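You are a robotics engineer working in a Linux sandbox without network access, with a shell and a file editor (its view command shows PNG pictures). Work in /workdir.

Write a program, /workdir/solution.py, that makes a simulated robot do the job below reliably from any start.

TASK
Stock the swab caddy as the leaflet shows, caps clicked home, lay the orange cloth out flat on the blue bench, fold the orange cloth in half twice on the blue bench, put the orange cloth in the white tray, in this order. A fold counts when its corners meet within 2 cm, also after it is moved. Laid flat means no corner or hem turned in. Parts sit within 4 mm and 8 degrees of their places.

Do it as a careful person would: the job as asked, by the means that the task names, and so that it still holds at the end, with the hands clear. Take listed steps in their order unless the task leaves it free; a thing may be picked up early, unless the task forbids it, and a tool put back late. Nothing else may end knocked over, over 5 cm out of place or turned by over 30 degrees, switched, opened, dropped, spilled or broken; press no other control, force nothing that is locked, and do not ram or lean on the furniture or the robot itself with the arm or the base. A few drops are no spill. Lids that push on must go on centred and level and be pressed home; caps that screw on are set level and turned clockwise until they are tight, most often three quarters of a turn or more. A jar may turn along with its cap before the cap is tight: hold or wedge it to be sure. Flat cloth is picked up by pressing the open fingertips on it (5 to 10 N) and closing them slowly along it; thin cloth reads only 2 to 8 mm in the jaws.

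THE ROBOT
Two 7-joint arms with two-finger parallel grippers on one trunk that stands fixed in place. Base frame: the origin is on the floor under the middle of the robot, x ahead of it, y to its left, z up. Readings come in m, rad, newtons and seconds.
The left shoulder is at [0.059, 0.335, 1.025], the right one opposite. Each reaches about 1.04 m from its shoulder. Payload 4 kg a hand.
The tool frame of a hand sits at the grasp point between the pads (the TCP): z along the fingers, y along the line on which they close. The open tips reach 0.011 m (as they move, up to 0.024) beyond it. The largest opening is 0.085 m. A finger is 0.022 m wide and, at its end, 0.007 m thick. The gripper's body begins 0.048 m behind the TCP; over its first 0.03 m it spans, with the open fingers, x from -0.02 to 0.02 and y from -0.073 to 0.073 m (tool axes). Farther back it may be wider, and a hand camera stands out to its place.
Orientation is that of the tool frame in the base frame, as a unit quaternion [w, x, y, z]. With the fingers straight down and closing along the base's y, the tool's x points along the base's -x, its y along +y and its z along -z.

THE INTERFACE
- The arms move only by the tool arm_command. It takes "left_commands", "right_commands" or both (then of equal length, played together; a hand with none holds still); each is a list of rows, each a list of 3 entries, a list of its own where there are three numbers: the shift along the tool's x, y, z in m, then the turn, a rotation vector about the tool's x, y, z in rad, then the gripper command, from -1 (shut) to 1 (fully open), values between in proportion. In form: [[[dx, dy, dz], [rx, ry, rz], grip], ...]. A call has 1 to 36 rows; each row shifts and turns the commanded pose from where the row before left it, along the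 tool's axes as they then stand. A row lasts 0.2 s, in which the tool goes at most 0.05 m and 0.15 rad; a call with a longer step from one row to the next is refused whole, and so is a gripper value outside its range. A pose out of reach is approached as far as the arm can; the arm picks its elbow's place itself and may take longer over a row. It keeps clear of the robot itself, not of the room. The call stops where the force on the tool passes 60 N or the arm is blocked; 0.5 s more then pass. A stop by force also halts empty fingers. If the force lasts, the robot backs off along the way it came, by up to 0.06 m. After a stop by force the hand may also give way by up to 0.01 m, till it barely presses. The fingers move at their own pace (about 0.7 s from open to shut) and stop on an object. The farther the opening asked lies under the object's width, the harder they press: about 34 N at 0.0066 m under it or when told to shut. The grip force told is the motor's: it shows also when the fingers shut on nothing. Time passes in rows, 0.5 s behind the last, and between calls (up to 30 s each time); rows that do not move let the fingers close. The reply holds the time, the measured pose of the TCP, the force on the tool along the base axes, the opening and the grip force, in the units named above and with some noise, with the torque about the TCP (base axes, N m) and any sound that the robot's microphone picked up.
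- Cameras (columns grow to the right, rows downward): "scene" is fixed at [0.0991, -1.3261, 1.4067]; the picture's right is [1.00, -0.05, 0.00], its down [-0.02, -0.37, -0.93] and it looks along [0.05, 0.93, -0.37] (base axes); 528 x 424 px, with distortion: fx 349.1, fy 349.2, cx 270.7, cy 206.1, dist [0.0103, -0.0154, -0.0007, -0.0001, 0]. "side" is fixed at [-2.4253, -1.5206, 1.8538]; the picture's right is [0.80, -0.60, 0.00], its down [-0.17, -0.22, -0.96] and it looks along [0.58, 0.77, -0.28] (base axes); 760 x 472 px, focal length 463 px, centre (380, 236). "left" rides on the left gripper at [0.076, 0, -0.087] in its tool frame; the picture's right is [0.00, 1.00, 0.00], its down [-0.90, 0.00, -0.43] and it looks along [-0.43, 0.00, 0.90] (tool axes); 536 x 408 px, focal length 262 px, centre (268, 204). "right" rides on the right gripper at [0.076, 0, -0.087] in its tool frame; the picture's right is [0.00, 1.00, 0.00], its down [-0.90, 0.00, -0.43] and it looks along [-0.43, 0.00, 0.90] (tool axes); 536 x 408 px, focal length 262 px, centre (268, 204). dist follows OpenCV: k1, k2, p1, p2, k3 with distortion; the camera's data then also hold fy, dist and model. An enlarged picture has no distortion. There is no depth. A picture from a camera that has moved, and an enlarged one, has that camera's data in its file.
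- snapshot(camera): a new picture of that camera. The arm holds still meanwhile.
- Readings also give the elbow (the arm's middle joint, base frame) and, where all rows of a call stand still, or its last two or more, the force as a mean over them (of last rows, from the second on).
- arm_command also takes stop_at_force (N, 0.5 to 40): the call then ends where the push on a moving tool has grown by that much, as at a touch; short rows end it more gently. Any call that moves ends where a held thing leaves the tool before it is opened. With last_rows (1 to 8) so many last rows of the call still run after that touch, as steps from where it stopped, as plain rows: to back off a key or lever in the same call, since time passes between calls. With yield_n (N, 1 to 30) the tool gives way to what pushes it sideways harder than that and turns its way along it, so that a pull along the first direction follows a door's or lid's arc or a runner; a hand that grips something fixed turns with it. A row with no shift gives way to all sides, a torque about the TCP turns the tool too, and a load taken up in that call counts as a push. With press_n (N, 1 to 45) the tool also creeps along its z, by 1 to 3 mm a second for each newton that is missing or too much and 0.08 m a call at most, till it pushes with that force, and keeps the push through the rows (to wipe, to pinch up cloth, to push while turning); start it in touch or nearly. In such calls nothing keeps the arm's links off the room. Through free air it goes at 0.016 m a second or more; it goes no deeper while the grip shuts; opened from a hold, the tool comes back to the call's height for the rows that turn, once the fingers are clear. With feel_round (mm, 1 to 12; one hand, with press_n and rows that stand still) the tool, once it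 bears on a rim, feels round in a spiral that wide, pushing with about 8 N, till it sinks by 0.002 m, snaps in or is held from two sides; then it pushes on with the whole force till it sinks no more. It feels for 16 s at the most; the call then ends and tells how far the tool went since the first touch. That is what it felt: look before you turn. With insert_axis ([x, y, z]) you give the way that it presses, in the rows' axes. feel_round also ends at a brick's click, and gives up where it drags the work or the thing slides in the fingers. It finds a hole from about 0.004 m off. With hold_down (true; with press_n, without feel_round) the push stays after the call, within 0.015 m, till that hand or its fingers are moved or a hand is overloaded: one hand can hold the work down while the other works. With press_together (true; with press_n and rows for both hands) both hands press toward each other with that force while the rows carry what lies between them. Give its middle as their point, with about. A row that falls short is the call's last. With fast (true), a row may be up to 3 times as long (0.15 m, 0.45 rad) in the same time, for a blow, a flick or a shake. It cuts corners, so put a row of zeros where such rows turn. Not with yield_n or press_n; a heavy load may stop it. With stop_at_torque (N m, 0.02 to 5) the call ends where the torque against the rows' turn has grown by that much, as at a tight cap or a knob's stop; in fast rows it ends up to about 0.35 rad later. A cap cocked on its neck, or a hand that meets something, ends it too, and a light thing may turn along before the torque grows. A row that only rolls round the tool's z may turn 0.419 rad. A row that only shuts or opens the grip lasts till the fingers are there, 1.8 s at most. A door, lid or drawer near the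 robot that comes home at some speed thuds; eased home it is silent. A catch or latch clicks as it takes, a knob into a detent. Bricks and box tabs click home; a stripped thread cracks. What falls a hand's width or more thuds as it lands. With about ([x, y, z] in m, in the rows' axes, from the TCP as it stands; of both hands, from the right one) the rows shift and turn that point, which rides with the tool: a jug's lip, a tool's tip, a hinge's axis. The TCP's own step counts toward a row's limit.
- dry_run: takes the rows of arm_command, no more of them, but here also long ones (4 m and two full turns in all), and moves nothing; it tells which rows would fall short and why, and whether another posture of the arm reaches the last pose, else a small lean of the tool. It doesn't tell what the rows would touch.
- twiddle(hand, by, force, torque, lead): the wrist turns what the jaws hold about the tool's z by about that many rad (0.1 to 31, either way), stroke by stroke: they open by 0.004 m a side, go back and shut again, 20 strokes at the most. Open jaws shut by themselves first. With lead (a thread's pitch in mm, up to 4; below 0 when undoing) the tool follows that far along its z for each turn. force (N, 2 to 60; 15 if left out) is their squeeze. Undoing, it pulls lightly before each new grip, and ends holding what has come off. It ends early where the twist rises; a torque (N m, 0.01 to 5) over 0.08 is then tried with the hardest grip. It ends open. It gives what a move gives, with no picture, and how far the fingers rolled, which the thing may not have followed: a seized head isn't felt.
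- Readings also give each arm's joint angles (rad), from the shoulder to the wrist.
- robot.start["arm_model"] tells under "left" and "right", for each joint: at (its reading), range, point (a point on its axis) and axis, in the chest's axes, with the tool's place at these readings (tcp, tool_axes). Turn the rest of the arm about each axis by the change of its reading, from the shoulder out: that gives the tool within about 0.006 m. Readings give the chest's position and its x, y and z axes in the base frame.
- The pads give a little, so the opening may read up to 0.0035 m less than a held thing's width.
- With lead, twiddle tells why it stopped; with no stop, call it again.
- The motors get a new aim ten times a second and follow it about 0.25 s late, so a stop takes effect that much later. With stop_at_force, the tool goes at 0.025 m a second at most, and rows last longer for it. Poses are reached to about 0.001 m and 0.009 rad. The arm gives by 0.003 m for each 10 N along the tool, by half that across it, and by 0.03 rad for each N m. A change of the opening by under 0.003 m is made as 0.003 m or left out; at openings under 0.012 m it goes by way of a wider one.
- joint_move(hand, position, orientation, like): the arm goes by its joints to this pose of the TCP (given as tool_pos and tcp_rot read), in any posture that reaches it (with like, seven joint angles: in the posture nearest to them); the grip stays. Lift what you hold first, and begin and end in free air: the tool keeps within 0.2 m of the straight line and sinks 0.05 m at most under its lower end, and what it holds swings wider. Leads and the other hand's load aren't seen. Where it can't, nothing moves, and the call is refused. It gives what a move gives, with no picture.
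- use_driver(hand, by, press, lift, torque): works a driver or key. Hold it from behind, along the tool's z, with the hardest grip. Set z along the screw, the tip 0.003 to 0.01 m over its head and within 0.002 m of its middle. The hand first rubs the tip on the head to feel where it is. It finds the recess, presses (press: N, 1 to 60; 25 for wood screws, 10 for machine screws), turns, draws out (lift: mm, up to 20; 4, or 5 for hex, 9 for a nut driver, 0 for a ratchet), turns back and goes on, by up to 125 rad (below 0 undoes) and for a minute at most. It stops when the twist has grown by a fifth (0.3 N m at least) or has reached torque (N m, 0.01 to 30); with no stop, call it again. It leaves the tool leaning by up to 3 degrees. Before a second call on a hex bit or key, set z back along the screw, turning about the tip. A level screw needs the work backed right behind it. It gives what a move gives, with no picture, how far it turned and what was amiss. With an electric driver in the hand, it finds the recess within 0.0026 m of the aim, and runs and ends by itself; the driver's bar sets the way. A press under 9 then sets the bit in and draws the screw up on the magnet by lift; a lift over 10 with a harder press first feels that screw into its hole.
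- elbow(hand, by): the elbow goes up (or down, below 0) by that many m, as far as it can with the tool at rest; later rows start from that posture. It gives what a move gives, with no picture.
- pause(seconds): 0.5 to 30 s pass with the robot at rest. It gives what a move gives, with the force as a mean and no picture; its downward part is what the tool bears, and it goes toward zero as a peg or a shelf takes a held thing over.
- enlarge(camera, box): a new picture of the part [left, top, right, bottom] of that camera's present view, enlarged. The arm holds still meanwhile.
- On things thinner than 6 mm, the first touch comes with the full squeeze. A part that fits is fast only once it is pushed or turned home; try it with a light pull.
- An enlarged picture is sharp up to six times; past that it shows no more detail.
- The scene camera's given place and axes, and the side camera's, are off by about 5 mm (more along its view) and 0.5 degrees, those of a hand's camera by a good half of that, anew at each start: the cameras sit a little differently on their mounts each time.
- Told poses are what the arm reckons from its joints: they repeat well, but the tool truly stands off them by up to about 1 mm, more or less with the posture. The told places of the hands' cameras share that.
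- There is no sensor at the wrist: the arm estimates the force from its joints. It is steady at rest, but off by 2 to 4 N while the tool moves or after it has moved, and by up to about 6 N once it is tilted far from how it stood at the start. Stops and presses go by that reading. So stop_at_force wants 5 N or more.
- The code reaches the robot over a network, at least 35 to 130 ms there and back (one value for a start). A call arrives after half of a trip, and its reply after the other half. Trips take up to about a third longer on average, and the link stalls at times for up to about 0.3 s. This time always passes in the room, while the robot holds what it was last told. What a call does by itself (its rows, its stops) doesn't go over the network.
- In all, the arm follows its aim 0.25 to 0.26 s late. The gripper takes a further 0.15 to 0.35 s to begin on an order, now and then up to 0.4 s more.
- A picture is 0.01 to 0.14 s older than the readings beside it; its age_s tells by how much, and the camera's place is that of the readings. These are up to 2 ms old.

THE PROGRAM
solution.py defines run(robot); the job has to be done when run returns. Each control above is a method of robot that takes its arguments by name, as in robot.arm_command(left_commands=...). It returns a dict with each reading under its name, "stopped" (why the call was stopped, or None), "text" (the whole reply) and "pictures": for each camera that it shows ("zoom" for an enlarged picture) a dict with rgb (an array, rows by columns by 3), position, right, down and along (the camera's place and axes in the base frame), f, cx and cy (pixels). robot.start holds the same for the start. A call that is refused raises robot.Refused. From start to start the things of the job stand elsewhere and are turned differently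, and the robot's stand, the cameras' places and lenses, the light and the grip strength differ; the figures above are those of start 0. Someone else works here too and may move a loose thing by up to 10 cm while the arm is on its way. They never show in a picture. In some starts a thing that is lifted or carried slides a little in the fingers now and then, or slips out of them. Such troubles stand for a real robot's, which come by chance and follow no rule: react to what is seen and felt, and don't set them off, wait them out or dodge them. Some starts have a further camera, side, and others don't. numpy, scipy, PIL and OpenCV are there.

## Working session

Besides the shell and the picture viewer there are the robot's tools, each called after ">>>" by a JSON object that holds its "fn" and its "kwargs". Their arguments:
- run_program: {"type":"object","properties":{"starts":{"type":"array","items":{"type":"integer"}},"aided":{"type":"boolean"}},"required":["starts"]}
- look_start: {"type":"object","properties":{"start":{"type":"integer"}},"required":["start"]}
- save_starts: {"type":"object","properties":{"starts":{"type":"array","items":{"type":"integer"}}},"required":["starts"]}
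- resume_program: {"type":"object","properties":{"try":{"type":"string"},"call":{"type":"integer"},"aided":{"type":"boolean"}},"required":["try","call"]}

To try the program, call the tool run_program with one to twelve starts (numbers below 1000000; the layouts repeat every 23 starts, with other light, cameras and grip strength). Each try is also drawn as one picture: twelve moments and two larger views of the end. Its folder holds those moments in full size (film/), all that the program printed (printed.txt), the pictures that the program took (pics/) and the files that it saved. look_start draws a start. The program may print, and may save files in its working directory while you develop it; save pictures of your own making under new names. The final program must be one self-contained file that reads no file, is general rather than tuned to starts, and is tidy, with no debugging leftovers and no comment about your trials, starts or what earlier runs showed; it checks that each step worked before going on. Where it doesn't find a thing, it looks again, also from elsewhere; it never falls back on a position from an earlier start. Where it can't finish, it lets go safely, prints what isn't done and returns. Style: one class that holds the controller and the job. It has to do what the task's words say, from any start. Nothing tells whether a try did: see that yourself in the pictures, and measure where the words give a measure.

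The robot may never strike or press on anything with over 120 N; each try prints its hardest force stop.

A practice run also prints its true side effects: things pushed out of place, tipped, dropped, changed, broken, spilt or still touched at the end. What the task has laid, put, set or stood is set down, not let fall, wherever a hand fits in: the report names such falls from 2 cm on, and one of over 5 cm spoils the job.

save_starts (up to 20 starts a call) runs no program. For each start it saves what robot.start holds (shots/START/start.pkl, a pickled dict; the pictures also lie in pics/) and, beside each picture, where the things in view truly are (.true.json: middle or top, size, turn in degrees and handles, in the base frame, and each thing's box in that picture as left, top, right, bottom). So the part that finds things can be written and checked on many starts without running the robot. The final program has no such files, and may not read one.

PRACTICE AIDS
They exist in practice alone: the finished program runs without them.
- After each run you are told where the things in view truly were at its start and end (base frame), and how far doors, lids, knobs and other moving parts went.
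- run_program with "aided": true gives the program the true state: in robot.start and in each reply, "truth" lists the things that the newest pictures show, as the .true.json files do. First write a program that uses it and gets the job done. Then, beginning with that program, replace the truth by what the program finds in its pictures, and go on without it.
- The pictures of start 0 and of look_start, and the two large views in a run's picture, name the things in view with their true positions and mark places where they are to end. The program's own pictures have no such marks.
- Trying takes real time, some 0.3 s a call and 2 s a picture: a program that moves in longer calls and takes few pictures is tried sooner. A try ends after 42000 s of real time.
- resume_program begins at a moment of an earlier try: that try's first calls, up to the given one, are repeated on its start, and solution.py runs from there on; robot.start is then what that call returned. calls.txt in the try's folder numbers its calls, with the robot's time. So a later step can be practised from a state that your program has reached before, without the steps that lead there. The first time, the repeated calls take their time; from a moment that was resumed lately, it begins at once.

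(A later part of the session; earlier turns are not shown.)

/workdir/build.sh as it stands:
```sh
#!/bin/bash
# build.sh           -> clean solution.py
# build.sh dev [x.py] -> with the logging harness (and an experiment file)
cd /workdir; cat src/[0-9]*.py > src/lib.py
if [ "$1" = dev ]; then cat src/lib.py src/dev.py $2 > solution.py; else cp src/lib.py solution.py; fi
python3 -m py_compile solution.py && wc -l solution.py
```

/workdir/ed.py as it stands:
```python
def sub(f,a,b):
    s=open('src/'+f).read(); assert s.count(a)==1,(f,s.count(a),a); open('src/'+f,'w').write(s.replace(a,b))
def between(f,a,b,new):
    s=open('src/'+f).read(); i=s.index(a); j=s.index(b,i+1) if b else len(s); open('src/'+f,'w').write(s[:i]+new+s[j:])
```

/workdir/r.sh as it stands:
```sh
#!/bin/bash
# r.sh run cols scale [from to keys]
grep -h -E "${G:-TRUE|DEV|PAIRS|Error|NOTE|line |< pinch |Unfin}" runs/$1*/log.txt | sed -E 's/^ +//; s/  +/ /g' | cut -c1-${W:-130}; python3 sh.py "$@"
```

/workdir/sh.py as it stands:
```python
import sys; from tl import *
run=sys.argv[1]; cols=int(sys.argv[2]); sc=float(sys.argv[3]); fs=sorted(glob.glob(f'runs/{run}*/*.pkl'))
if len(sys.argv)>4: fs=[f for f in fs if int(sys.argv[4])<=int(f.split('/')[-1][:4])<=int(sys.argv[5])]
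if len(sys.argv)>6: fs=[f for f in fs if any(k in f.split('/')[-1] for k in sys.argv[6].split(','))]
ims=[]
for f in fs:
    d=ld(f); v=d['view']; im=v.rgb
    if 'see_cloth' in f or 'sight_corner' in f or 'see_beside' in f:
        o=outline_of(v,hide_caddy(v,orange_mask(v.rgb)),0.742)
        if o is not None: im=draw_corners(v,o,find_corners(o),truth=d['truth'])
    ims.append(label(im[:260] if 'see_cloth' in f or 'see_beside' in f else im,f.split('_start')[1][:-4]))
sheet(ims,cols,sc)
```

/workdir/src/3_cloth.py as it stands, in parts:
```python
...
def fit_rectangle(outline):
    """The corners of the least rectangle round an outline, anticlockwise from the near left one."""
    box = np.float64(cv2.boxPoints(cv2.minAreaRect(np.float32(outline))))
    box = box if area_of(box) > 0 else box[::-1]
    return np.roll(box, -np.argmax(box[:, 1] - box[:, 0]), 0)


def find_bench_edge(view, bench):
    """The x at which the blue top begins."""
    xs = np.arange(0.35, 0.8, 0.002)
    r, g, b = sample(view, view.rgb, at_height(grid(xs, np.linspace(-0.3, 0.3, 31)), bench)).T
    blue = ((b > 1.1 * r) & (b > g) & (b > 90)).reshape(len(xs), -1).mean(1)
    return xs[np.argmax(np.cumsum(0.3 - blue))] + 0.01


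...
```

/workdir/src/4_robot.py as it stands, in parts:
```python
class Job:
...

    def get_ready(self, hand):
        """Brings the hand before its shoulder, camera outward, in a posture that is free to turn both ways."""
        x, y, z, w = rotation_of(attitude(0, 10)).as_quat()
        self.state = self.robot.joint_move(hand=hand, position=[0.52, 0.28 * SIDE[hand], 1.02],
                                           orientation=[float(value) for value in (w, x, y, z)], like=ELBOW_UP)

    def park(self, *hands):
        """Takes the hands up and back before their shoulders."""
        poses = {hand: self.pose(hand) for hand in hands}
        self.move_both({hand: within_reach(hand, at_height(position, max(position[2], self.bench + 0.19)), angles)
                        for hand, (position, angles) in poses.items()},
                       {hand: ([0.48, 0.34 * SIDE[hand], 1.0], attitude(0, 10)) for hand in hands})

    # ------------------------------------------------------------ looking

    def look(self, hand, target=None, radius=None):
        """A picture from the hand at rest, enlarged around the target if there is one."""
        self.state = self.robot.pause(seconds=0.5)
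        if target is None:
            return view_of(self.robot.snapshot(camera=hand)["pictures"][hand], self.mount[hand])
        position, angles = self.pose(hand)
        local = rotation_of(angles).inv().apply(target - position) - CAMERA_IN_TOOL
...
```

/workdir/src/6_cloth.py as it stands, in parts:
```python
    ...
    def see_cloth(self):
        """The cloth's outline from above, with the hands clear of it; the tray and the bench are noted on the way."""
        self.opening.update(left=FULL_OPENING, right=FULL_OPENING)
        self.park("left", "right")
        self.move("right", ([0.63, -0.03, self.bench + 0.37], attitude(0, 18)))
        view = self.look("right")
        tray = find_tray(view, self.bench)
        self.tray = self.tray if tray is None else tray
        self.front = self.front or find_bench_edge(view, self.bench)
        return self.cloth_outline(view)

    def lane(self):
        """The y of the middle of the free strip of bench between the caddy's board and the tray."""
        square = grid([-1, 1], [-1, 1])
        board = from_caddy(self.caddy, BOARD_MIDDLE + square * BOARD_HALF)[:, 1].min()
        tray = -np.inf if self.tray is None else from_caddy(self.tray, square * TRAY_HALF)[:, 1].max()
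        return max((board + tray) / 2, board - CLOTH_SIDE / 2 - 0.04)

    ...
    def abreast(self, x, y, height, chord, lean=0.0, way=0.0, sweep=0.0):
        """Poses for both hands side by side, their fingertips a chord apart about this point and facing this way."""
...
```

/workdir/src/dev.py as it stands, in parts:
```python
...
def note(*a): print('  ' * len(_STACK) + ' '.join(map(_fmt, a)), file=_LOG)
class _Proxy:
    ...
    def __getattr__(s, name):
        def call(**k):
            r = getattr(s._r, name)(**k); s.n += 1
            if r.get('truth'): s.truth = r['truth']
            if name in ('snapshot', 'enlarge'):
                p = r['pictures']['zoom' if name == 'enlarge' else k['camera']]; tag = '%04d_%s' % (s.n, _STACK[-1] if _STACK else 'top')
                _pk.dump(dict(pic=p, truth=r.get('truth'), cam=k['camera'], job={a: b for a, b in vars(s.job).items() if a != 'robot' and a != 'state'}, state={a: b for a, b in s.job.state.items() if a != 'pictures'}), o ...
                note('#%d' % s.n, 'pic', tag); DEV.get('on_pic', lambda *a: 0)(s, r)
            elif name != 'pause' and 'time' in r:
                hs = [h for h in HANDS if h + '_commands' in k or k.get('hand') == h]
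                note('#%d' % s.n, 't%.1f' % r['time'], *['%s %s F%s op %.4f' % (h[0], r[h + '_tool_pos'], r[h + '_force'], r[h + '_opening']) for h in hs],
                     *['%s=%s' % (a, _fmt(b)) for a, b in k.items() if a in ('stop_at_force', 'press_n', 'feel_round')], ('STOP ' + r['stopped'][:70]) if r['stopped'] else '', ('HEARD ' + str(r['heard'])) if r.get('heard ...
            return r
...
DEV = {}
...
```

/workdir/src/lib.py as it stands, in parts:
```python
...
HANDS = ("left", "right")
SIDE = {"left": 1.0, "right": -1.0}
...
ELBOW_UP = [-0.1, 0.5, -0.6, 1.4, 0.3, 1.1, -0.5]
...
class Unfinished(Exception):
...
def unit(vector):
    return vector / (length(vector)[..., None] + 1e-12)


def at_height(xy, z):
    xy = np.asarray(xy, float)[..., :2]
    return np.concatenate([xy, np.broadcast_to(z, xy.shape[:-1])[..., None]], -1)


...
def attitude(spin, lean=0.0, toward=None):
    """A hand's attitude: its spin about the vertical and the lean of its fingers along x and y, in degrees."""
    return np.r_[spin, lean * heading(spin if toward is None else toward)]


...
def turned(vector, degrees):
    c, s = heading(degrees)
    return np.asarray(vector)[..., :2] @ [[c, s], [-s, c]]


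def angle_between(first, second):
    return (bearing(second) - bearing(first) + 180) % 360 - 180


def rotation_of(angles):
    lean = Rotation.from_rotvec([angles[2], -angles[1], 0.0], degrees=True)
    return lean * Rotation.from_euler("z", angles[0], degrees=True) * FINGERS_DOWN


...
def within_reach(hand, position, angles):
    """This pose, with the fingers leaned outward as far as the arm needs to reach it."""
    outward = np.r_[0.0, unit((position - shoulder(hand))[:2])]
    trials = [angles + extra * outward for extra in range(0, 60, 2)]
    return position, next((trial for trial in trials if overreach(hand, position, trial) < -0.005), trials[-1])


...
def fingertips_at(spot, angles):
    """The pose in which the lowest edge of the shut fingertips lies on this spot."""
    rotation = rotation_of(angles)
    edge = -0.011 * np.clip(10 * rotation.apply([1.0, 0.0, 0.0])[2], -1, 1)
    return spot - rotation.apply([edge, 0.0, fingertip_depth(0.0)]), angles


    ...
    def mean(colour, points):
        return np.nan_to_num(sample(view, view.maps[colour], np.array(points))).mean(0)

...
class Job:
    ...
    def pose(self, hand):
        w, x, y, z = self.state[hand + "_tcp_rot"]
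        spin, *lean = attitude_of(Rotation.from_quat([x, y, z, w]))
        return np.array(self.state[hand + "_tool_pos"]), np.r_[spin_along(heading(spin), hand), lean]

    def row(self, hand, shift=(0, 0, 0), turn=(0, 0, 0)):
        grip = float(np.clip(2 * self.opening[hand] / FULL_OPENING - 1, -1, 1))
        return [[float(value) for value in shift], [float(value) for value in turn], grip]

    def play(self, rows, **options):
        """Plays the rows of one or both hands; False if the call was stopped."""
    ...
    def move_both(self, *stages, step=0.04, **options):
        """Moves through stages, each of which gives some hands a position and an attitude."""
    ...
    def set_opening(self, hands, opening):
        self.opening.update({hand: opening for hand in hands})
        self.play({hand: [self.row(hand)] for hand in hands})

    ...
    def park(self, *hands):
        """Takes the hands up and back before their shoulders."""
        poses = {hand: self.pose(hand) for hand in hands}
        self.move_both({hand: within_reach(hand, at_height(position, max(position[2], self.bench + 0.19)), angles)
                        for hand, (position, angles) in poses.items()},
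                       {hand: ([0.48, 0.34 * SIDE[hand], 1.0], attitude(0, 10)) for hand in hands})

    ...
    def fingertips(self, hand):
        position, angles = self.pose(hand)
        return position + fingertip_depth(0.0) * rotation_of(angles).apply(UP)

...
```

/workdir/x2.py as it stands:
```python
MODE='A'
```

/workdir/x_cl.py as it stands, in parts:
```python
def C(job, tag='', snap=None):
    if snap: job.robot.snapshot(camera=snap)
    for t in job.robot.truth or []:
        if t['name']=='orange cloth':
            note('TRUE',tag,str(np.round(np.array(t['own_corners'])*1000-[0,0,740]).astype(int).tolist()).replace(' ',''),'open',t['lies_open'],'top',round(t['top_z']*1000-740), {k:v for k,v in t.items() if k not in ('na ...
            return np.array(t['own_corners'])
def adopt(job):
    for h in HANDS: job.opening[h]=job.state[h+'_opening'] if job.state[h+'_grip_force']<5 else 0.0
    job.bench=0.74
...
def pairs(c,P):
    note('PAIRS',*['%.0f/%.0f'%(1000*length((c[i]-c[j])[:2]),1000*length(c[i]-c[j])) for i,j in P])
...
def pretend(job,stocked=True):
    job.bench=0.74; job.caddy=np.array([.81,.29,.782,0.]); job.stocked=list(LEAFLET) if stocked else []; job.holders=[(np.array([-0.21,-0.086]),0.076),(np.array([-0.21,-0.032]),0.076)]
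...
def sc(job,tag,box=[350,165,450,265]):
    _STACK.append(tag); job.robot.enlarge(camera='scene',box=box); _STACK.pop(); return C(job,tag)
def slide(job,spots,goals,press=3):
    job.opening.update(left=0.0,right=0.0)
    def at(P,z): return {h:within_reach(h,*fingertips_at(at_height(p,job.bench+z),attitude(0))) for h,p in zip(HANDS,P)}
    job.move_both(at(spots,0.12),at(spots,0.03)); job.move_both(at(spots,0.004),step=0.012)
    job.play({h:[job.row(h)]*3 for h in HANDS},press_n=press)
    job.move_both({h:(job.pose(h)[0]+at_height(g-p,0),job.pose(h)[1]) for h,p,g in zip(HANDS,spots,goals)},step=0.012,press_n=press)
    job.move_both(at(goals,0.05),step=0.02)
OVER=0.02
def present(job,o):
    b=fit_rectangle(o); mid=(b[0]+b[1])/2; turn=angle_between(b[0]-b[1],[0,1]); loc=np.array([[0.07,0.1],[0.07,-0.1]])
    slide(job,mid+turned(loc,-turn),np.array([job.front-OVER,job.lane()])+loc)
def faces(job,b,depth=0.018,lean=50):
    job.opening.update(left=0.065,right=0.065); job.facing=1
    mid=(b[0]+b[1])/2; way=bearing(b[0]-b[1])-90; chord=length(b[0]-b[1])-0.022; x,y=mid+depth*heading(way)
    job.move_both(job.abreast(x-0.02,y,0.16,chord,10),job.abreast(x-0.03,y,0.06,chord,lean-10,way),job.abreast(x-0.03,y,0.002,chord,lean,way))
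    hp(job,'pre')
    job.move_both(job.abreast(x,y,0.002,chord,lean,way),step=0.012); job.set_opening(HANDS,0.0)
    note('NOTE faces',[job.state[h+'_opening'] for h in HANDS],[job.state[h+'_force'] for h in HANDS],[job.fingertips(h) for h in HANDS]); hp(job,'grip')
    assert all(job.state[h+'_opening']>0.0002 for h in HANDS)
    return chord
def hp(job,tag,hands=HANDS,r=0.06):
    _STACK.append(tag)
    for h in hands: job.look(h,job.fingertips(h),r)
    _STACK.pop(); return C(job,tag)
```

View /workdir/v/m.png

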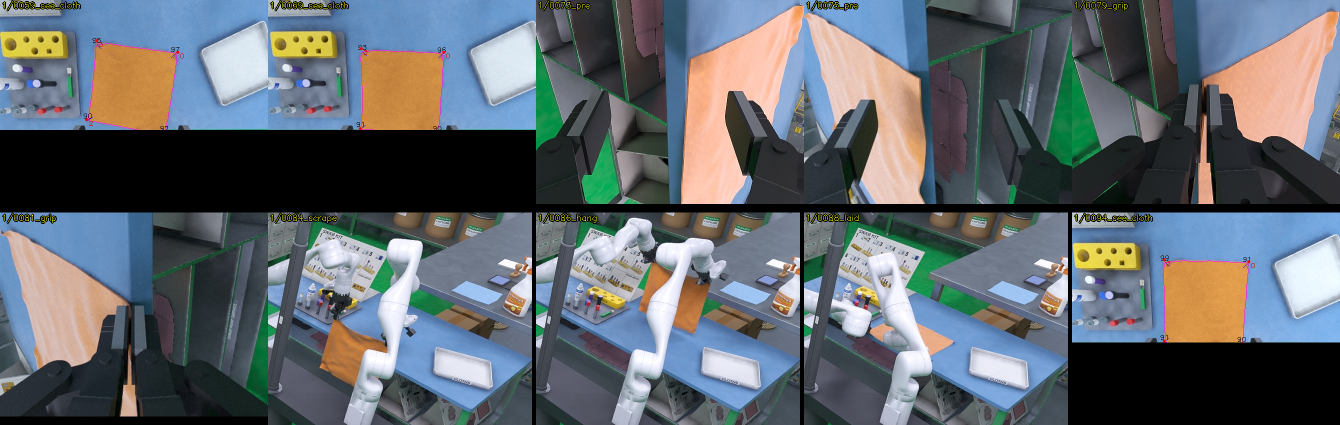

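```bash
cd /workdir && python3 - <<'E'
from ed import *
sub('3_cloth.py',"return xs[np.argmax(np.cumsum(0.3 - blue))] + 0.01","return xs[np.argmax(np.cumsum(0.3 - blue))] + 0.002")
sub('6_cloth.py',"([0.63, -0.03, self.bench + 0.37], attitude(0, 18))","([0.59, -0.03, self.bench + 0.37], attitude(0, 18))")
s=open('x_cl.py').read()
s=s.replace("OVER=0.02\n","OVER=0.022\ndef quad(o):\n    b=fit_rectangle(o); out=unit(b-b.mean(0)); return np.array([o[np.argmax(o@d)]+0.002*d for d in out])\n").replace("b=fit_rectangle(o); mid=(b[0]+b[1])/2; turn","b=quad(o); mid=(b[0]+b[1])/2; turn")
open('x_cl.py','w').write(s)
E
cat > x1.py <<'E'
def main(job):
    pretend(job,False); adopt(job)
    o=job.see_cloth(); job.park(*HANDS); present(job,o); o=job.see_cloth(); b=quad(o); note('NOTE box',b); job.park(*HANDS)
    chord=faces(job,b); f=job.front; y=job.lane(); A=lambda x,z,l: job.abreast(f+x,y,z,chord,l)
    job.move_both(A(0.02,0.1,40),A(0.0,0.33,15),A(-0.1,0.33,5),A(-0.1,0.1,5),A(0,0.08,5),A(0.14,0.12,10),step=0.02); sc(job,'top'); hp(job,'top',r=0.2)
    job.move_both(A(0.11,0.12,25),A(0.05,0.085,40),step=0.02); hp(job,'mid',r=0.12)
    job.move_both(A(0.015,0.04,50),step=0.02); hp(job,'low',r=0.08)
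    job.move_both(A(-0.004,0.014,50),step=0.01); hp(job,'laid')
    job.set_opening(HANDS,0.014); job.move_both(A(-0.035,0.025,50),A(-0.04,0.1,30),A(-0.02,0.18,10),step=0.02); job.see_cloth(); pairs(C(job),[(0,1),(2,3)])
DEV.update(main=main,first=94)
E
./build.sh dev "x_cl.py x1.py x2.py"
```

```text
1411 solution.py
```

>>> {"fn": "resume_program", "kwargs": {"try": "045_start1", "call": 94, "aided": true}}

```text
start 1: the program ran to its end; ended at 320 s after 54 calls; force stops 0; side effects: cad cloth on the floor; picture: runs/046_start1/film.png
truly, at the start (base frame, m): alcohol spray middle [0.685, 0.375, 0.799], turned -90.0 degrees; swab tube middle [0.6, 0.375, 0.785], turned -90.0 degrees; swab tube middle [0.6, 0.325, 0.785], turned -90.0 degrees; inspection torch middle [0.685, 0.25, 0.79], turned -90.0 degrees; die brush middle [0.689, 0.19, 0.754], turned -90.0 degrees; test strip vial middle [0.733, 0.33, 0.776], turned -90.0 degrees; spray cap middle [0.685, 0.312, 0.762], turned -90.0 degrees; test swab middle [0.6, 0.257, 0.786], turned -90.0 degrees; test swab middle [0.603, 0.204, 0.786], turned -90.0 degrees; orange cloth middle [0.745, -0.082, 0.76], its own corners [[0.823, -0.037, 0.741], [0.801, -0.12, 0.741], [0.777, -0.111, 0.785], [0.708, 0.019, 0.741]], 24% lying open; blue bench top [0.81, 0.05, 0.74], turned -90.0 degrees; white tray top [0.743, -0.4, 0.744], turned -65.0 degrees; caddy board middle [0.71, 0.29, 0.769], turned -90.0 degrees; swab caddy middle [0.81, 0.29, 0.765], turned -90.0 degrees; cloth tray middle [0.743, -0.4, 0.752], turned -65.0 degrees
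truly, at the end (base frame, m): alcohol spray middle [0.685, 0.375, 0.799], turned -90.0 degrees; swab tube middle [0.6, 0.375, 0.785], turned -90.0 degrees; swab tube middle [0.6, 0.325, 0.785], turned -90.0 degrees; inspection torch middle [0.685, 0.25, 0.79], turned -90.0 degrees; die brush middle [0.689, 0.19, 0.754], turned -90.0 degrees; test strip vial middle [0.733, 0.33, 0.776], turned -90.0 degrees; spray cap middle [0.685, 0.312, 0.762], turned -90.0 degrees; test swab middle [0.6, 0.257, 0.786], turned -90.0 degrees; test swab middle [0.603, 0.204, 0.786], turned -90.0 degrees; orange cloth middle [0.507, 0.069, 0.014], its own corners [[0.596, 0.041, 0.008], [0.52, -0.108, 0.001], [0.467, 0.076, 0.066], [0.49, 0.245, 0.001]], 37% lying open; blue bench top [0.81, 0.05, 0.74], turned -90.0 degrees; white tray top [0.743, -0.4, 0.744], turned -65.0 degrees; caddy board middle [0.71, 0.29, 0.769], turned -90.0 degrees; swab caddy middle [0.81, 0.29, 0.765], turned -90.0 degrees
truly, parts that move: pink mailer front wall turns from 90 (shut) to 0 (open) degrees: 0 at the start, 0 to 0 on the way, 0 at the end; pink mailer right front ear turns from 90 (shut) to 0 (open) degrees: -0 at the start, -0 to -0 on the way, -0 at the end
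```

```bash
cd /workdir && W=200 ./r.sh 046 6 0.42
```

```text
TRUE seen [[796,-177,7],[503,-168,1],[512,125,1],[804,114,1]] open 0.99 top 12 
NOTE area 0.945 sides [296. 296. 296. 296.] gaps [ 5. 6. 6. 11.] front 0.508 lane -0.025
TRUE seen [[793,-163,7],[500,-176,0],[491,119,-10],[780,126,1]] open 0.99 top 12 
NOTE area 0.939 sides [295. 294. 295. 294.] gaps [10. 6. 6. 11.] front 0.508 lane -0.025
NOTE box [[ 0.4923 0.1143] [ 0.4991 -0.174 ] [ 0.7888 -0.1625] [ 0.7728 0.1233]]
TRUE pre [[793,-163,7],[500,-176,0],[491,119,-10],[780,126,1]] open 0.99 top 12 
NOTE faces (0.0023, 0.0016) ((0.3, 1.7, -1), (-4.9, -2.2, 5.5)) ([0.5111 0.1035 0.7421], [ 0.5147 -0.1627 0.7441])
TRUE grip [[791,-161,7],[506,-176,13],[511,116,1],[774,129,1]] open 0.97 top 14 
TRUE top [[513,-157,-88],[648,-172,131],[648,121,119],[485,123,-69]] open 0.53 top 133 
TRUE top [[510,-157,-89],[648,-172,131],[647,121,119],[485,124,-69]] open 0.53 top 133 
TRUE mid [[519,-157,-179],[551,-172,95],[559,121,84],[492,125,-157]] open 0.22 top 95 
TRUE low [[526,-156,-235],[514,-172,49],[524,121,40],[492,126,-212]] open 0.11 top 50 
TRUE laid [[525,-156,-265],[495,-172,23],[505,120,13],[490,125,-242]] open 0.1 top 23 
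TRUE seen [[596,41,-732],[520,-108,-739],[467,76,-674],[490,245,-739]] open 0.37 top -674 
TRUE [[596,41,-732],[520,-108,-739],[467,76,-674],[490,245,-739]] open 0.37 top -674 
PAIRS 167/167 171/183
```

View /workdir/v/m.png

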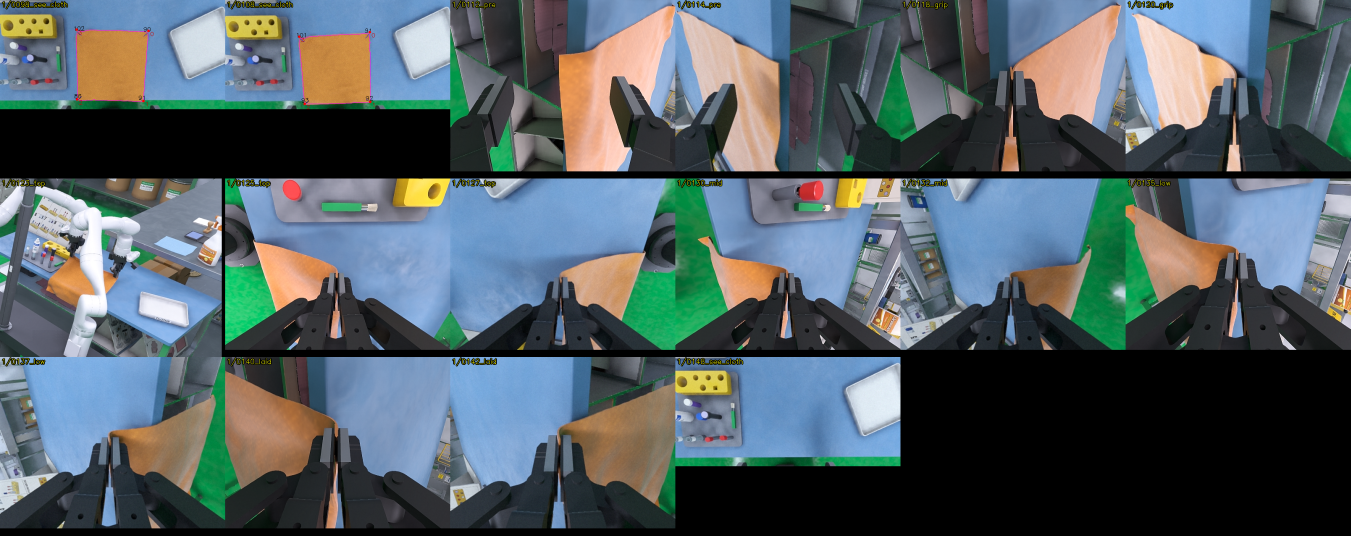

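```bash
cd /workdir && python3 - <<'E'
s=open('x_cl.py').read()
s=s.replace("OVER=0.022","OVER=0.018").replace("goals,press=3","goals,press=6")
i=s.index('def faces'); j=s.index('def hp')
s=s[:i]+'''def jaw(job,h,x,y,z,lean,way=0,spin=None):
    return within_reach(h,*fingertips_at(np.array([x,y,job.bench+z]),attitude(way+SIDE[h]*90 if spin is None else spin,lean,way)))
def faces(job,ys,lean=55,w=0.05,spin=None):
    H=list(ys); x=job.front-0.003; job.facing=1
    for h in H: job.opening[h]=w
    P=lambda dx,z,l: {h:jaw(job,h,x+dx,ys[h],z,l,0,spin) for h in H}; dx=np.cos(np.radians(lean))/2
    job.move_both(P(-0.02,0.16,10),P(-0.03,0.06,lean-10),P(-0.025,0.0,lean)); job.move_both(P(dx*w,0.0,lean),step=0.015); hp(job,'pre',H)
    rows={h:[] for h in H}
    for o in np.linspace(w,0,6)[1:]:
        for h in H: job.opening[h]=o; rows[h].append(job.row(h,rotation_of(job.pose(h)[1]).inv().apply([-dx*w/5,0,0.0002])))
    job.play({h:rows[h]+[job.row(h)]*3 for h in H})
    note('NOTE faces',[job.state[h+'_opening'] for h in H],[job.state[h+'_force'] for h in H],[job.fingertips(h) for h in H]); c=hp(job,'grip',H)
    assert all(job.state[h+'_opening']>0.0002 for h in H)
    return c
'''+s[j:]
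open('x_cl.py','w').write(s)
E
cat > x1.py <<'E'
def main(job):
    pretend(job,False); adopt(job)
    o=job.see_cloth(); job.park(*HANDS); present(job,o); o=job.see_cloth(); b=quad(o); note('NOTE box',b); job.park(*HANDS)
    c=faces(job,{'left':b[0,1]-0.011,'right':b[1,1]+0.011}); chord=b[0,1]-b[1,1]-0.022; f=job.front; y=job.lane(); A=lambda x,z,l: job.abreast(f+x,y,z,chord,l)
    off={h:job.fingertips(h)[:2]-c[k,:2] for h,k in (('left',2),('right',1))}
    job.move_both(A(0.02,0.1,40),A(0.0,0.33,15),A(-0.1,0.33,5),A(-0.1,0.1,5),A(0,0.08,5),A(0.28,0.09,25),step=0.02); c=hp(job,'top',r=0.2)
    B=lambda dx,z,l: {h:jaw(job,h,*(c[k,:2]+off[h]+[dx,0]),z,l) for h,k in (('left',3),('right',0))}
    job.move_both(B(0.17,0.12,25),B(0.11,0.12,30),B(0.055,0.085,40),step=0.02); c=hp(job,'mid',r=0.12)
    job.move_both(B(0.02,0.045,50),step=0.02); c=hp(job,'low',r=0.08)
    job.move_both(B(0.0,0.014,55),step=0.01); hp(job,'laid')
    job.set_opening(HANDS,0.012); job.move_both(B(-0.03,0.022,55),B(-0.04,0.1,30),B(-0.04,0.18,10),step=0.02); job.see_cloth(); pairs(C(job),[(0,1),(2,3)])
DEV.update(main=main,first=94)
E
./build.sh dev "x_cl.py x1.py x2.py"
```

```text
1418 solution.py
```

>>> {"fn": "resume_program", "kwargs": {"try": "045_start1", "call": 94, "aided": true}}

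```text
start 1: the program ran to its end; ended at 319 s after 53 calls; force stops 0; side effects: none; picture: runs/047_start1/film.png
truly, at the start (base frame, m): alcohol spray middle [0.685, 0.375, 0.799], turned -90.0 degrees; swab tube middle [0.6, 0.375, 0.785], turned -90.0 degrees; swab tube middle [0.6, 0.325, 0.785], turned -90.0 degrees; inspection torch middle [0.685, 0.25, 0.79], turned -90.0 degrees; die brush middle [0.689, 0.19, 0.754], turned -90.0 degrees; test strip vial middle [0.733, 0.33, 0.776], turned -90.0 degrees; spray cap middle [0.685, 0.312, 0.762], turned -90.0 degrees; test swab middle [0.6, 0.257, 0.786], turned -90.0 degrees; test swab middle [0.603, 0.204, 0.786], turned -90.0 degrees; orange cloth middle [0.745, -0.082, 0.76], its own corners [[0.823, -0.037, 0.741], [0.801, -0.12, 0.741], [0.777, -0.111, 0.785], [0.708, 0.019, 0.741]], 24% lying open; blue bench top [0.81, 0.05, 0.74], turned -90.0 degrees; white tray top [0.743, -0.4, 0.744], turned -65.0 degrees; caddy board middle [0.71, 0.29, 0.769], turned -90.0 degrees; swab caddy middle [0.81, 0.29, 0.765], turned -90.0 degrees; cloth tray middle [0.743, -0.4, 0.752], turned -65.0 degrees
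truly, at the end (base frame, m): alcohol spray middle [0.685, 0.375, 0.799], turned -90.0 degrees; swab tube middle [0.6, 0.375, 0.785], turned -90.0 degrees; swab tube middle [0.6, 0.325, 0.785], turned -90.0 degrees; inspection torch middle [0.685, 0.25, 0.79], turned -90.0 degrees; die brush middle [0.689, 0.19, 0.754], turned -90.0 degrees; test strip vial middle [0.733, 0.33, 0.776], turned -90.0 degrees; spray cap middle [0.685, 0.312, 0.762], turned -90.0 degrees; test swab middle [0.6, 0.257, 0.786], turned -90.0 degrees; test swab middle [0.603, 0.204, 0.786], turned -90.0 degrees; orange cloth middle [0.62, -0.028, 0.743], its own corners [[0.541, -0.171, 0.745], [0.547, -0.169, 0.746], [0.563, 0.114, 0.755], [0.556, 0.118, 0.763]], 51% lying open; blue bench top [0.81, 0.05, 0.74], turned -90.0 degrees; white tray top [0.743, -0.4, 0.744], turned -65.0 degrees; caddy board middle [0.71, 0.29, 0.769], turned -90.0 degrees; swab caddy middle [0.81, 0.29, 0.765], turned -90.0 degrees
truly, parts that move: pink mailer front wall turns from 90 (shut) to 0 (open) degrees: 0 at the start, 0 to 0 on the way, 0 at the end; pink mailer right front ear turns from 90 (shut) to 0 (open) degrees: -0 at the start, -0 to -0 on the way, -0 at the end
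```

```bash
cd /workdir && W=200 ./r.sh 047 5 0.5 100 999
```

```text
TRUE seen [[796,-177,7],[503,-168,1],[512,125,1],[804,114,1]] open 0.99 top 12 
NOTE area 0.946 sides [295. 296. 295. 296.] gaps [ 5. 6. 6. 11.] front 0.508 lane -0.025
TRUE seen [[793,-167,7],[499,-175,0],[494,121,-7],[786,123,1]] open 1 top 12 
NOTE area 0.945 sides [295. 295. 295. 295.] gaps [ 8. 5. 6. 11.] front 0.508 lane -0.025
NOTE box [[ 0.4942 0.1155] [ 0.4977 -0.1733] [ 0.7885 -0.167 ] [ 0.7772 0.1204]]
TRUE pre [[793,-167,7],[499,-175,0],[494,121,-7],[786,123,1]] open 1 top 12 
NOTE faces (0.0016, 0.0016) ((0.6, 2.7, -1), (-0.3, -2.8, 2.8)) ([0.505 0.1046 0.7408], [ 0.5044 -0.1621 0.7407])
TRUE grip [[782,-172,7],[497,-175,8],[498,121,5],[780,120,1]] open 0.99 top 13 
TRUE top [[549,-169,7],[784,-171,101],[783,126,99],[571,105,33]] open 0.83 top 101 
TRUE mid [[546,-170,6],[605,-169,94],[627,105,92],[574,104,33]] open 0.52 top 94 
TRUE low [[546,-170,6],[566,-170,53],[594,105,52],[574,104,33]] open 0.51 top 53 
TRUE laid [[542,-170,6],[546,-171,21],[573,104,19],[563,111,29]] open 0.5 top 29 
TRUE seen [[541,-171,5],[547,-169,6],[563,114,15],[556,118,23]] open 0.51 top 23 
NOTE area 0.476 sides [299. 149. 299. 149.] gaps [7. 9. 5. 4.] front 0.508 lane -0.025
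TRUE [[541,-171,5],[547,-169,6],[563,114,15],[556,118,23]] open 0.51 top 23 
PAIRS 6/6 8/11
```

View /workdir/v/m.png

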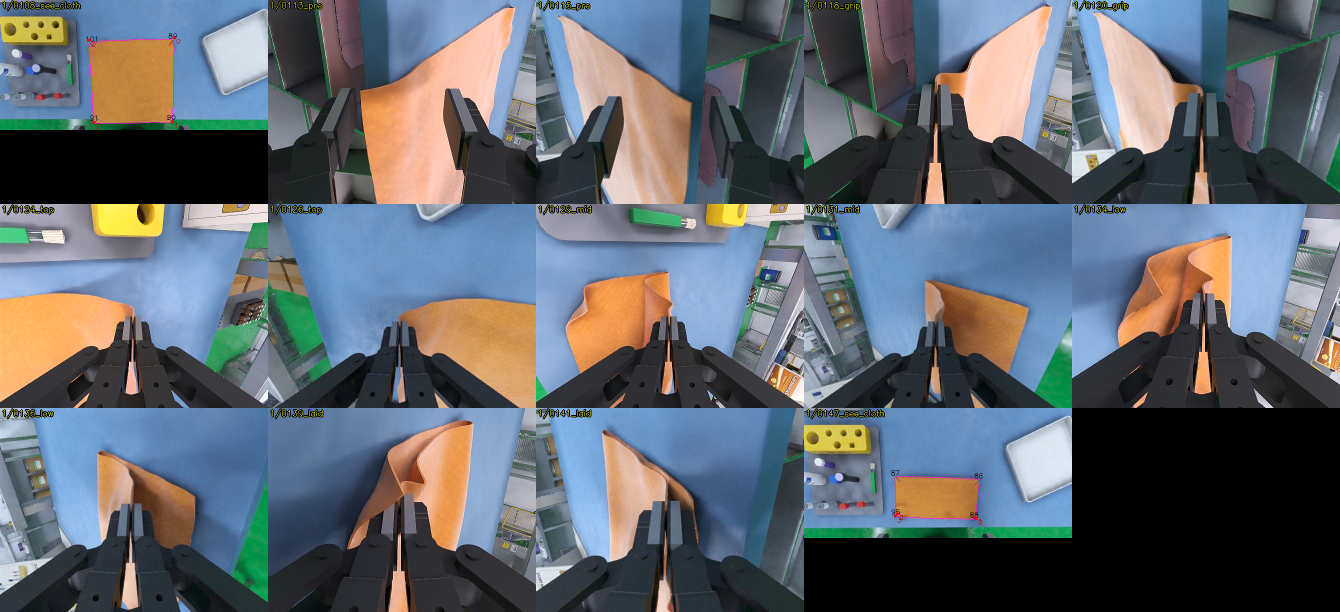

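```bash
cd /workdir && python3 - <<'E'
s=open('x_cl.py').read()
i=s.index('def slide'); j=s.index('OVER=')
s=s[:i]+'''def slide(job,spots,mid,goal,turn,spin=0,press=6):
    job.opening.update(left=0.0,right=0.0)
    def at(t,z): return {h:within_reach(h,*fingertips_at(at_height(mid+t*(goal-mid)+turned(p-mid,t*turn),job.bench+z),attitude(spin+t*turn))) for h,p in zip(HANDS,spots)}
    job.move_both(at(0,0.12),at(0,0.03)); job.move_both(at(0,0.005),step=0.012)
    job.play({h:[job.row(h)]*3 for h in HANDS},press_n=press); z=np.mean([job.fingertips(h)[2] for h in HANDS])-job.bench; note('NOTE z',z)
    job.move_both(*[at(t,z) for t in np.linspace(0,1,2+int(abs(turn)/10))[1:]],step=0.015,press_n=press)
    job.move_both(at(1,0.05),step=0.02)
'''+s[j:]
s=s.replace("slide(job,mid+turned(loc,-turn),np.array([job.front-OVER,job.lane()])+loc)","slide(job,mid+turned(loc,-turn),mid,np.array([job.front-OVER,job.lane()]),turn)")
open('x_cl.py','w').write(s)
E
cat > x1.py <<'E'
ALL=[(0,1),(2,3),(0,3),(1,2),(0,2),(1,3)]
def main(job):
    pretend(job,False); adopt(job)
    o=job.see_cloth(); job.park(*HANDS); b=quad(o); ac=unit(b[3]-b[2]); fw=turned(ac,-90); e=(b[2]+b[3])/2-0.008*fw
    slide(job,[e+0.1*ac,e-0.1*ac],b.mean(0),np.array([job.front-OVER+0.15,job.lane()]),angle_between(ac,[-1,0]))
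    o=job.see_cloth(); pairs(C(job),ALL[:2]); b=quad(o); note('NOTE box',b); job.park(*HANDS)
    c=faces(job,{'left':b[0,1]-0.011,'right':b[1,1]+0.011}); chord=b[0,1]-b[1,1]-0.022; f=job.front; y=job.lane(); A=lambda x,z,l: job.abreast(f+x,y,z,chord,l)
    off=job.fingertips('right')[:2]-c[2:,:2].mean(0)
    job.move_both(A(0.02,0.1,40),A(0.0,0.33,15),A(-0.1,0.33,5),A(-0.1,0.1,5),A(0,0.08,5),A(0.28,0.09,25),step=0.02); c=C(job,'top','right')
    B=lambda dx,z,l: job.abreast(*(c[:2,:2].mean(0)+off+[dx,chord/2]),z,chord,l)
    job.move_both(B(0.17,0.12,25),B(0.11,0.12,30),B(0.055,0.085,40),step=0.02); c=hp(job,'mid',r=0.12)
    job.move_both(B(0.02,0.045,50),step=0.02); c=hp(job,'low',r=0.08)
    job.move_both(B(0.0,0.017,55),step=0.01); hp(job,'laid')
    job.set_opening(HANDS,0.014); job.move_both(B(-0.03,0.025,55),B(-0.04,0.1,30),B(-0.04,0.18,10),step=0.02); job.see_cloth(); pairs(C(job),ALL)
DEV.update(main=main,first=147)
E
./build.sh dev "x_cl.py x1.py x2.py"
```

```text
1421 solution.py
```

>>> {"fn": "resume_program", "kwargs": {"try": "047_start1", "call": 147, "aided": true}}

```text
start 1: the program crashed; ended at 366 s after 26 calls; force stops 0; side effects: cad cloth is still touched; picture: runs/048_start1/film.png
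truly, at the start (base frame, m): alcohol spray middle [0.685, 0.375, 0.799], turned -90.0 degrees; swab tube middle [0.6, 0.375, 0.785], turned -90.0 degrees; swab tube middle [0.6, 0.325, 0.785], turned -90.0 degrees; inspection torch middle [0.685, 0.25, 0.79], turned -90.0 degrees; die brush middle [0.689, 0.19, 0.754], turned -90.0 degrees; test strip vial middle [0.733, 0.33, 0.776], turned -90.0 degrees; spray cap middle [0.685, 0.312, 0.762], turned -90.0 degrees; test swab middle [0.6, 0.257, 0.786], turned -90.0 degrees; test swab middle [0.603, 0.204, 0.786], turned -90.0 degrees; orange cloth middle [0.745, -0.082, 0.76], its own corners [[0.823, -0.037, 0.741], [0.801, -0.12, 0.741], [0.777, -0.111, 0.785], [0.708, 0.019, 0.741]], 24% lying open; blue bench top [0.81, 0.05, 0.74], turned -90.0 degrees; white tray top [0.743, -0.4, 0.744], turned -65.0 degrees; caddy board middle [0.71, 0.29, 0.769], turned -90.0 degrees; swab caddy middle [0.81, 0.29, 0.765], turned -90.0 degrees; cloth tray middle [0.743, -0.4, 0.752], turned -65.0 degrees
truly, at the end (base frame, m): alcohol spray middle [0.685, 0.375, 0.799], turned -90.0 degrees; swab tube middle [0.6, 0.375, 0.785], turned -90.0 degrees; swab tube middle [0.6, 0.325, 0.785], turned -90.0 degrees; inspection torch middle [0.685, 0.25, 0.79], turned -90.0 degrees; die brush middle [0.689, 0.19, 0.754], turned -90.0 degrees; test strip vial middle [0.733, 0.33, 0.776], turned -90.0 degrees; spray cap middle [0.685, 0.312, 0.762], turned -90.0 degrees; test swab middle [0.6, 0.257, 0.786], turned -90.0 degrees; test swab middle [0.603, 0.204, 0.786], turned -90.0 degrees; orange cloth middle [0.62, -0.027, 0.743], its own corners [[0.649, -0.188, 0.743], [0.652, -0.183, 0.745], [0.486, 0.05, 0.758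], [0.48, 0.048, 0.761]], 52% lying open; blue bench top [0.81, 0.05, 0.74], turned -90.0 degrees; white tray top [0.743, -0.4, 0.744], turned -65.0 degrees; caddy board middle [0.71, 0.29, 0.769], turned -90.0 degrees; pink mailer right front ear middle [0.701, 0.022, 0.501], turned to -0.0 degrees (shut 90.0, open 0.0); cloth tray middle [0.743, -0.4, 0.752], turned -65.0 degrees; pink mailer front wall middle [0.7, 0.137, 0.501], turned to 0.0 degrees (shut 90.0, open 0.0)
truly, parts that move: pink mailer front wall turns from 90 (shut) to 0 (open) degrees: 0 at the start, 0 to 0 on the way, 0 at the end; pink mailer right front ear turns from 90 (shut) to 0 (open) degrees: -0 at the start, -0 to -0 on the way, -0 at the end
Traceback (most recent call last):
  File "solution.py", line 1333, in run
    try: DEV.get('main', Job.run)(job)
         ~~~~~~~~~~~~~~~~~~~~~~~~^^^^^
  File "solution.py", line 1412, in main
    c=faces(job,{'left':b[0,1]-0.011,'right':b[1,1]+0.011}); chord=b[0,1]-b[1,1]-0.022; f=job.front; y=job.lane(); A=lambda x,z,l: job.abreast(f+x,y,z,chord,l)
  File "solution.py", line 1400, in faces
    assert all(job.state[h+'_opening']>0.0002 for h in H)
           ~~~^^^^^^^^^^^^^^^^^^^^^^^^^^^^^^^^^^^^^^^^^^^
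AssertionError
```

```bash
cd /workdir && W=200 ./r.sh 048 5 0.5 152 999
```

```text
TRUE seen [[541,-171,5],[547,-169,6],[563,114,15],[556,118,23]] open 0.51 top 23 
NOTE area 0.477 sides [300. 149. 300. 149.] gaps [7. 9. 4. 4.] front 0.508 lane -0.025
NOTE z 0.002383
TRUE seen [[648,-190,5],[652,-185,6],[492,50,10],[483,48,14]] open 0.52 top 14 
NOTE area 0.474 sides [300. 148. 300. 148.] gaps [4. 9. 5. 5.] front 0.508 lane -0.025
TRUE [[648,-190,5],[652,-185,6],[492,50,10],[483,48,14]] open 0.52 top 14 
PAIRS 6/6 9/10
NOTE box [[ 0.4785 0.052 ] [ 0.6494 -0.1863] [ 0.7648 -0.1122] [ 0.5907 0.1341]]
TRUE pre [[648,-190,5],[652,-185,6],[492,50,10],[483,48,14]] open 0.52 top 14 
NOTE faces (0.0036, 0) ((2.3, 2.7, 2), (-0.2, -1.3, 0.7)) ([0.5061 0.0412 0.7432], [ 0.5041 -0.1759 0.7408])
TRUE grip [[649,-188,3],[652,-183,5],[486,50,18],[480,48,21]] open 0.52 top 21 
File "solution.py", line 1333, in run
try: DEV.get('main', Job.run)(job)
File "solution.py", line 1412, in main
File "solution.py", line 1400, in faces
AssertionError
```

View /workdir/v/m.png

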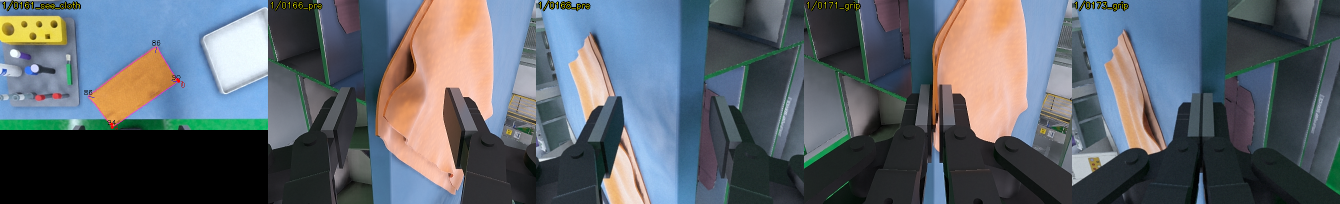

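```bash
cd /workdir && grep -E "^#15[3-9]" runs/048*/log.txt | cut -c1-260; grep -E "^15[5-7]" runs/048*/calls.txt | cut -c1-300
```

```text
#153 t332.7 l [0.68, 0.0715, 0.7935] F[1.1, -0.5, 0.1] op 0.0000 r [0.6748, -0.1305, 0.7929] F[1.2, -1.6, 1.2] op 0.0000  
#154 t333.8 l [0.6806, 0.0711, 0.7696] F[0.6, 0.3, 0.8] op 0.0000 r [0.6727, -0.1294, 0.7695] F[1.8, -1.8, 2.7] op 0.0000  
#155 t335.0 l [0.6813, 0.0712, 0.7667] F[-1.2, 0.6, 3.5] op 0.0000 r [0.6728, -0.129, 0.7665] F[1.6, -2.1, 1.5] op 0.0000 press_n=6  
#156 t338.0 l [0.6209, 0.0892, 0.7663] F[2.8, -0.3, 6.2] op 0.0000 r [0.7308, -0.0776, 0.7648] F[-0.2, -0.8, 6.3] op 0.0000 press_n=6  
#157 t338.8 l [0.6121, 0.0857, 0.7666] F[2.4, 0.3, 2.3] op 0.0000 r [0.7311, -0.0771, 0.7648] F[-0.9, 0.0, 6.9] op 0.0000  
155 335.0 s arm_command
156 338.0 s arm_command
157 338.8 s arm_command
```

```bash
cd /workdir && cp x1.py x1_fold2.py && cat > x1.py <<'E'
def main(job):
    pretend(job,False); adopt(job); job.opening.update(left=0.0,right=0.0)
    spots=[job.fingertips(h)[:2] for h in HANDS]; mid=np.array([0.62,-0.027]); goal=np.array([0.64,-0.025]); turn=92
    def at(t,z): return {h:within_reach(h,*fingertips_at(at_height(mid+t*(goal-mid)+turned(p-mid,t*turn),job.bench+z),attitude(t*turn))) for h,p in zip(HANDS,spots)}
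    def play(rows,**o):
        r=job.robot._r.dry_run(**{h+'_commands':rows[h][:36] for h in rows}); note('NOTE',len(rows['left']),r['text'][:900])
        r=job.robot.arm_command(**{h+'_commands':rows[h][:36] for h in rows},**o); note('NOTE',r['text'],list(r))
    job.play=play
    job.move_both(*[at(t,0.002) for t in np.linspace(0,1,11)[1:]],step=0.015,press_n=6)
DEV.update(main=main,first=155)
E
./build.sh dev "x_cl.py x1.py x2.py"
```

```text
1416 solution.py
```

>>> {"fn": "resume_program", "kwargs": {"try": "048_start1", "call": 155}}

```text
start 1: the program ran to its end; ended at 338 s after 2 calls; force stops 0; side effects: cad cloth is still touched; picture: runs/049_start1/film.png
truly, at the start (base frame, m): alcohol spray middle [0.685, 0.375, 0.799], turned -90.0 degrees; swab tube middle [0.6, 0.375, 0.785], turned -90.0 degrees; swab tube middle [0.6, 0.325, 0.785], turned -90.0 degrees; inspection torch middle [0.685, 0.25, 0.79], turned -90.0 degrees; die brush middle [0.689, 0.19, 0.754], turned -90.0 degrees; test strip vial middle [0.733, 0.33, 0.776], turned -90.0 degrees; spray cap middle [0.685, 0.312, 0.762], turned -90.0 degrees; test swab middle [0.6, 0.257, 0.786], turned -90.0 degrees; test swab middle [0.603, 0.204, 0.786], turned -90.0 degrees; orange cloth middle [0.745, -0.082, 0.76], its own corners [[0.823, -0.037, 0.741], [0.801, -0.12, 0.741], [0.777, -0.111, 0.785], [0.708, 0.019, 0.741]], 24% lying open; blue bench top [0.81, 0.05, 0.74], turned -90.0 degrees; white tray top [0.743, -0.4, 0.744], turned -65.0 degrees; caddy board middle [0.71, 0.29, 0.769], turned -90.0 degrees; swab caddy middle [0.81, 0.29, 0.765], turned -90.0 degrees; cloth tray middle [0.743, -0.4, 0.752], turned -65.0 degrees
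truly, at the end (base frame, m): alcohol spray middle [0.685, 0.375, 0.799], turned -90.0 degrees; swab tube middle [0.6, 0.375, 0.785], turned -90.0 degrees; swab tube middle [0.6, 0.325, 0.785], turned -90.0 degrees; inspection torch middle [0.685, 0.25, 0.79], turned -90.0 degrees; die brush middle [0.689, 0.19, 0.754], turned -90.0 degrees; test strip vial middle [0.733, 0.33, 0.776], turned -90.0 degrees; spray cap middle [0.685, 0.312, 0.762], turned -90.0 degrees; test swab middle [0.6, 0.257, 0.786], turned -90.0 degrees; test swab middle [0.603, 0.204, 0.786], turned -90.0 degrees; orange cloth middle [0.626, -0.026, 0.743], its own corners [[0.643, -0.188, 0.745], [0.647, -0.183, 0.746], [0.497, 0.061, 0.75], [0.487, 0.06, 0.754]], 51% lying open; blue bench top [0.81, 0.05, 0.74], turned -90.0 degrees; white tray top [0.743, -0.4, 0.744], turned -65.0 degrees; caddy board middle [0.71, 0.29, 0.769], turned -90.0 degrees; swab caddy middle [0.81, 0.29, 0.765], turned -90.0 degrees; pink mailer front wall middle [0.7, 0.137, 0.501], turned to 0.0 degrees (shut 90.0, open 0.0); pink mailer middle [0.785, 0.137, 0.501], turned -90.0 degrees
truly, parts that move: pink mailer front wall turns from 90 (shut) to 0 (open) degrees: 0 at the start, 0 to 0 on the way, 0 at the end
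```

```bash
cd /workdir && cut -c1-900 runs/049*/log.txt
```

```text
NOTE 30 right hand would fall short: row 12, 13, 14, 15, 16, 17, 18, 19, 20, 21, 22, 23, 24, 25, 26, 27, 28, 29, 30 (row 12: joint 7 at its end (1 is at the shoulder); short by 0.005 m and 0.035 rad; no clear posture reaches the last pose from here; it does with the tool turned by [0.262, 0.0, 0.052] rad about the base axes)
#156 t338.1 l [0.6195, 0.0879, 0.7664] F[2.5, -1.1, 7.1] op 0.0000 r [0.7285, -0.078, 0.7649] F[-0.4, 0.5, 7.2] op 0.0000 press_n=6  
NOTE time: 338.1
left_tool_pos: [0.6195, 0.0879, 0.7664]
left_tcp_rot: [0.002, 0.948, 0.319, 0.002]
left_force: [2.5, -1.1, 7.1]
left_ft_torque: [0.22, 0.25, -0.09]
left_opening: 0.0
left_grip_force: 31.3
left_joint angles: [0.079, 1.124, -0.757, 1.18, -2.377, -1.108, 1.627]
left_elbow: [0.437, 0.308, 1.2101]
right_tool_pos: [0.7285, -0.078, 0.7649]
right_tcp_rot: [0.0, 0.952, 0.305, 0.017]
right_force: [-0.4, 0.5, 7.2]
right_ft_torque: [-0.18, 0.17, -0.08]
right_opening: 0.0
right_grip_force: 28.5
right_joint angles: [0.143, 1.461, -1.335, 0.553, -1.817, -1.508, 3.081]
right_elbow: [0.475, -0.2802, 1.077]
right hand out of reach, approached as far as the arm can: row 12 (row 12: joint 7 at its end (1 is at the shoulder); short by 0.003 m and 0.035 rad)
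left joints allow a turn about the tool's z of: [1.571, -5.061]
right joints allow a turn about the tool's z of: [6.109, 0.0]
chest position: [-0.0003, -0.0, 1.0248]
chest axes: [[1.0, 0.0001, 0.0002], [-0.0001, 1.0, 0.0], [-0.0002, 0.0, 1.0]] <25 items>
```

```bash
cd /workdir && python3 - <<'E'
from ed import *
between('4_robot.py','    def get_ready','    # ------------------------------------------------------------ looking','''    def get_ready(self, hand):
        """Brings the hand before its shoulder, camera outward, in a posture that is free to turn both ways."""
        x, y, z, w = rotation_of(attitude(0, 10)).as_quat()
        self.state = self.robot.joint_move(hand=hand, position=[0.48, 0.3 * SIDE[hand], 1.02],
                                           orientation=[float(value) for value in (w, x, y, z)], like=ELBOW_UP)

    def park(self, *hands):
        """Takes the hands up and back before their shoulders."""
        poses = {hand: self.pose(hand) for hand in hands}
        self.move_both({hand: within_reach(hand, at_height(position, max(position[2], self.bench + 0.22)), angles)
                        for hand, (position, angles) in poses.items()})
        for hand in hands:
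            self.get_ready(hand)

''')
sub('dev.py',"('HEARD ' + str(r['heard'])) if r.get('heard') else '')","('HEARD ' + str(r['heard'])) if r.get('heard') else '', *['SHORT ' + l[:6] + l[l.find('(row'):][:110] for l in r['text'].split('\\n') if 'out of reach' in l or 'fell short' in l], *(['Q' + str(np.round(r[h + '_joint angles'], 1)) for h in hs] if DEV.get('joints') else []))")
E
sed -i 's/TRUE|DEV/SHORT|STOP|TRUE|DEV/' r.sh; cp x1_fold2.py x1.py; echo "DEV['joints']=1" > x2.py; ./build.sh dev "x_cl.py x1.py x2.py"
```

```text
1422 solution.py
```

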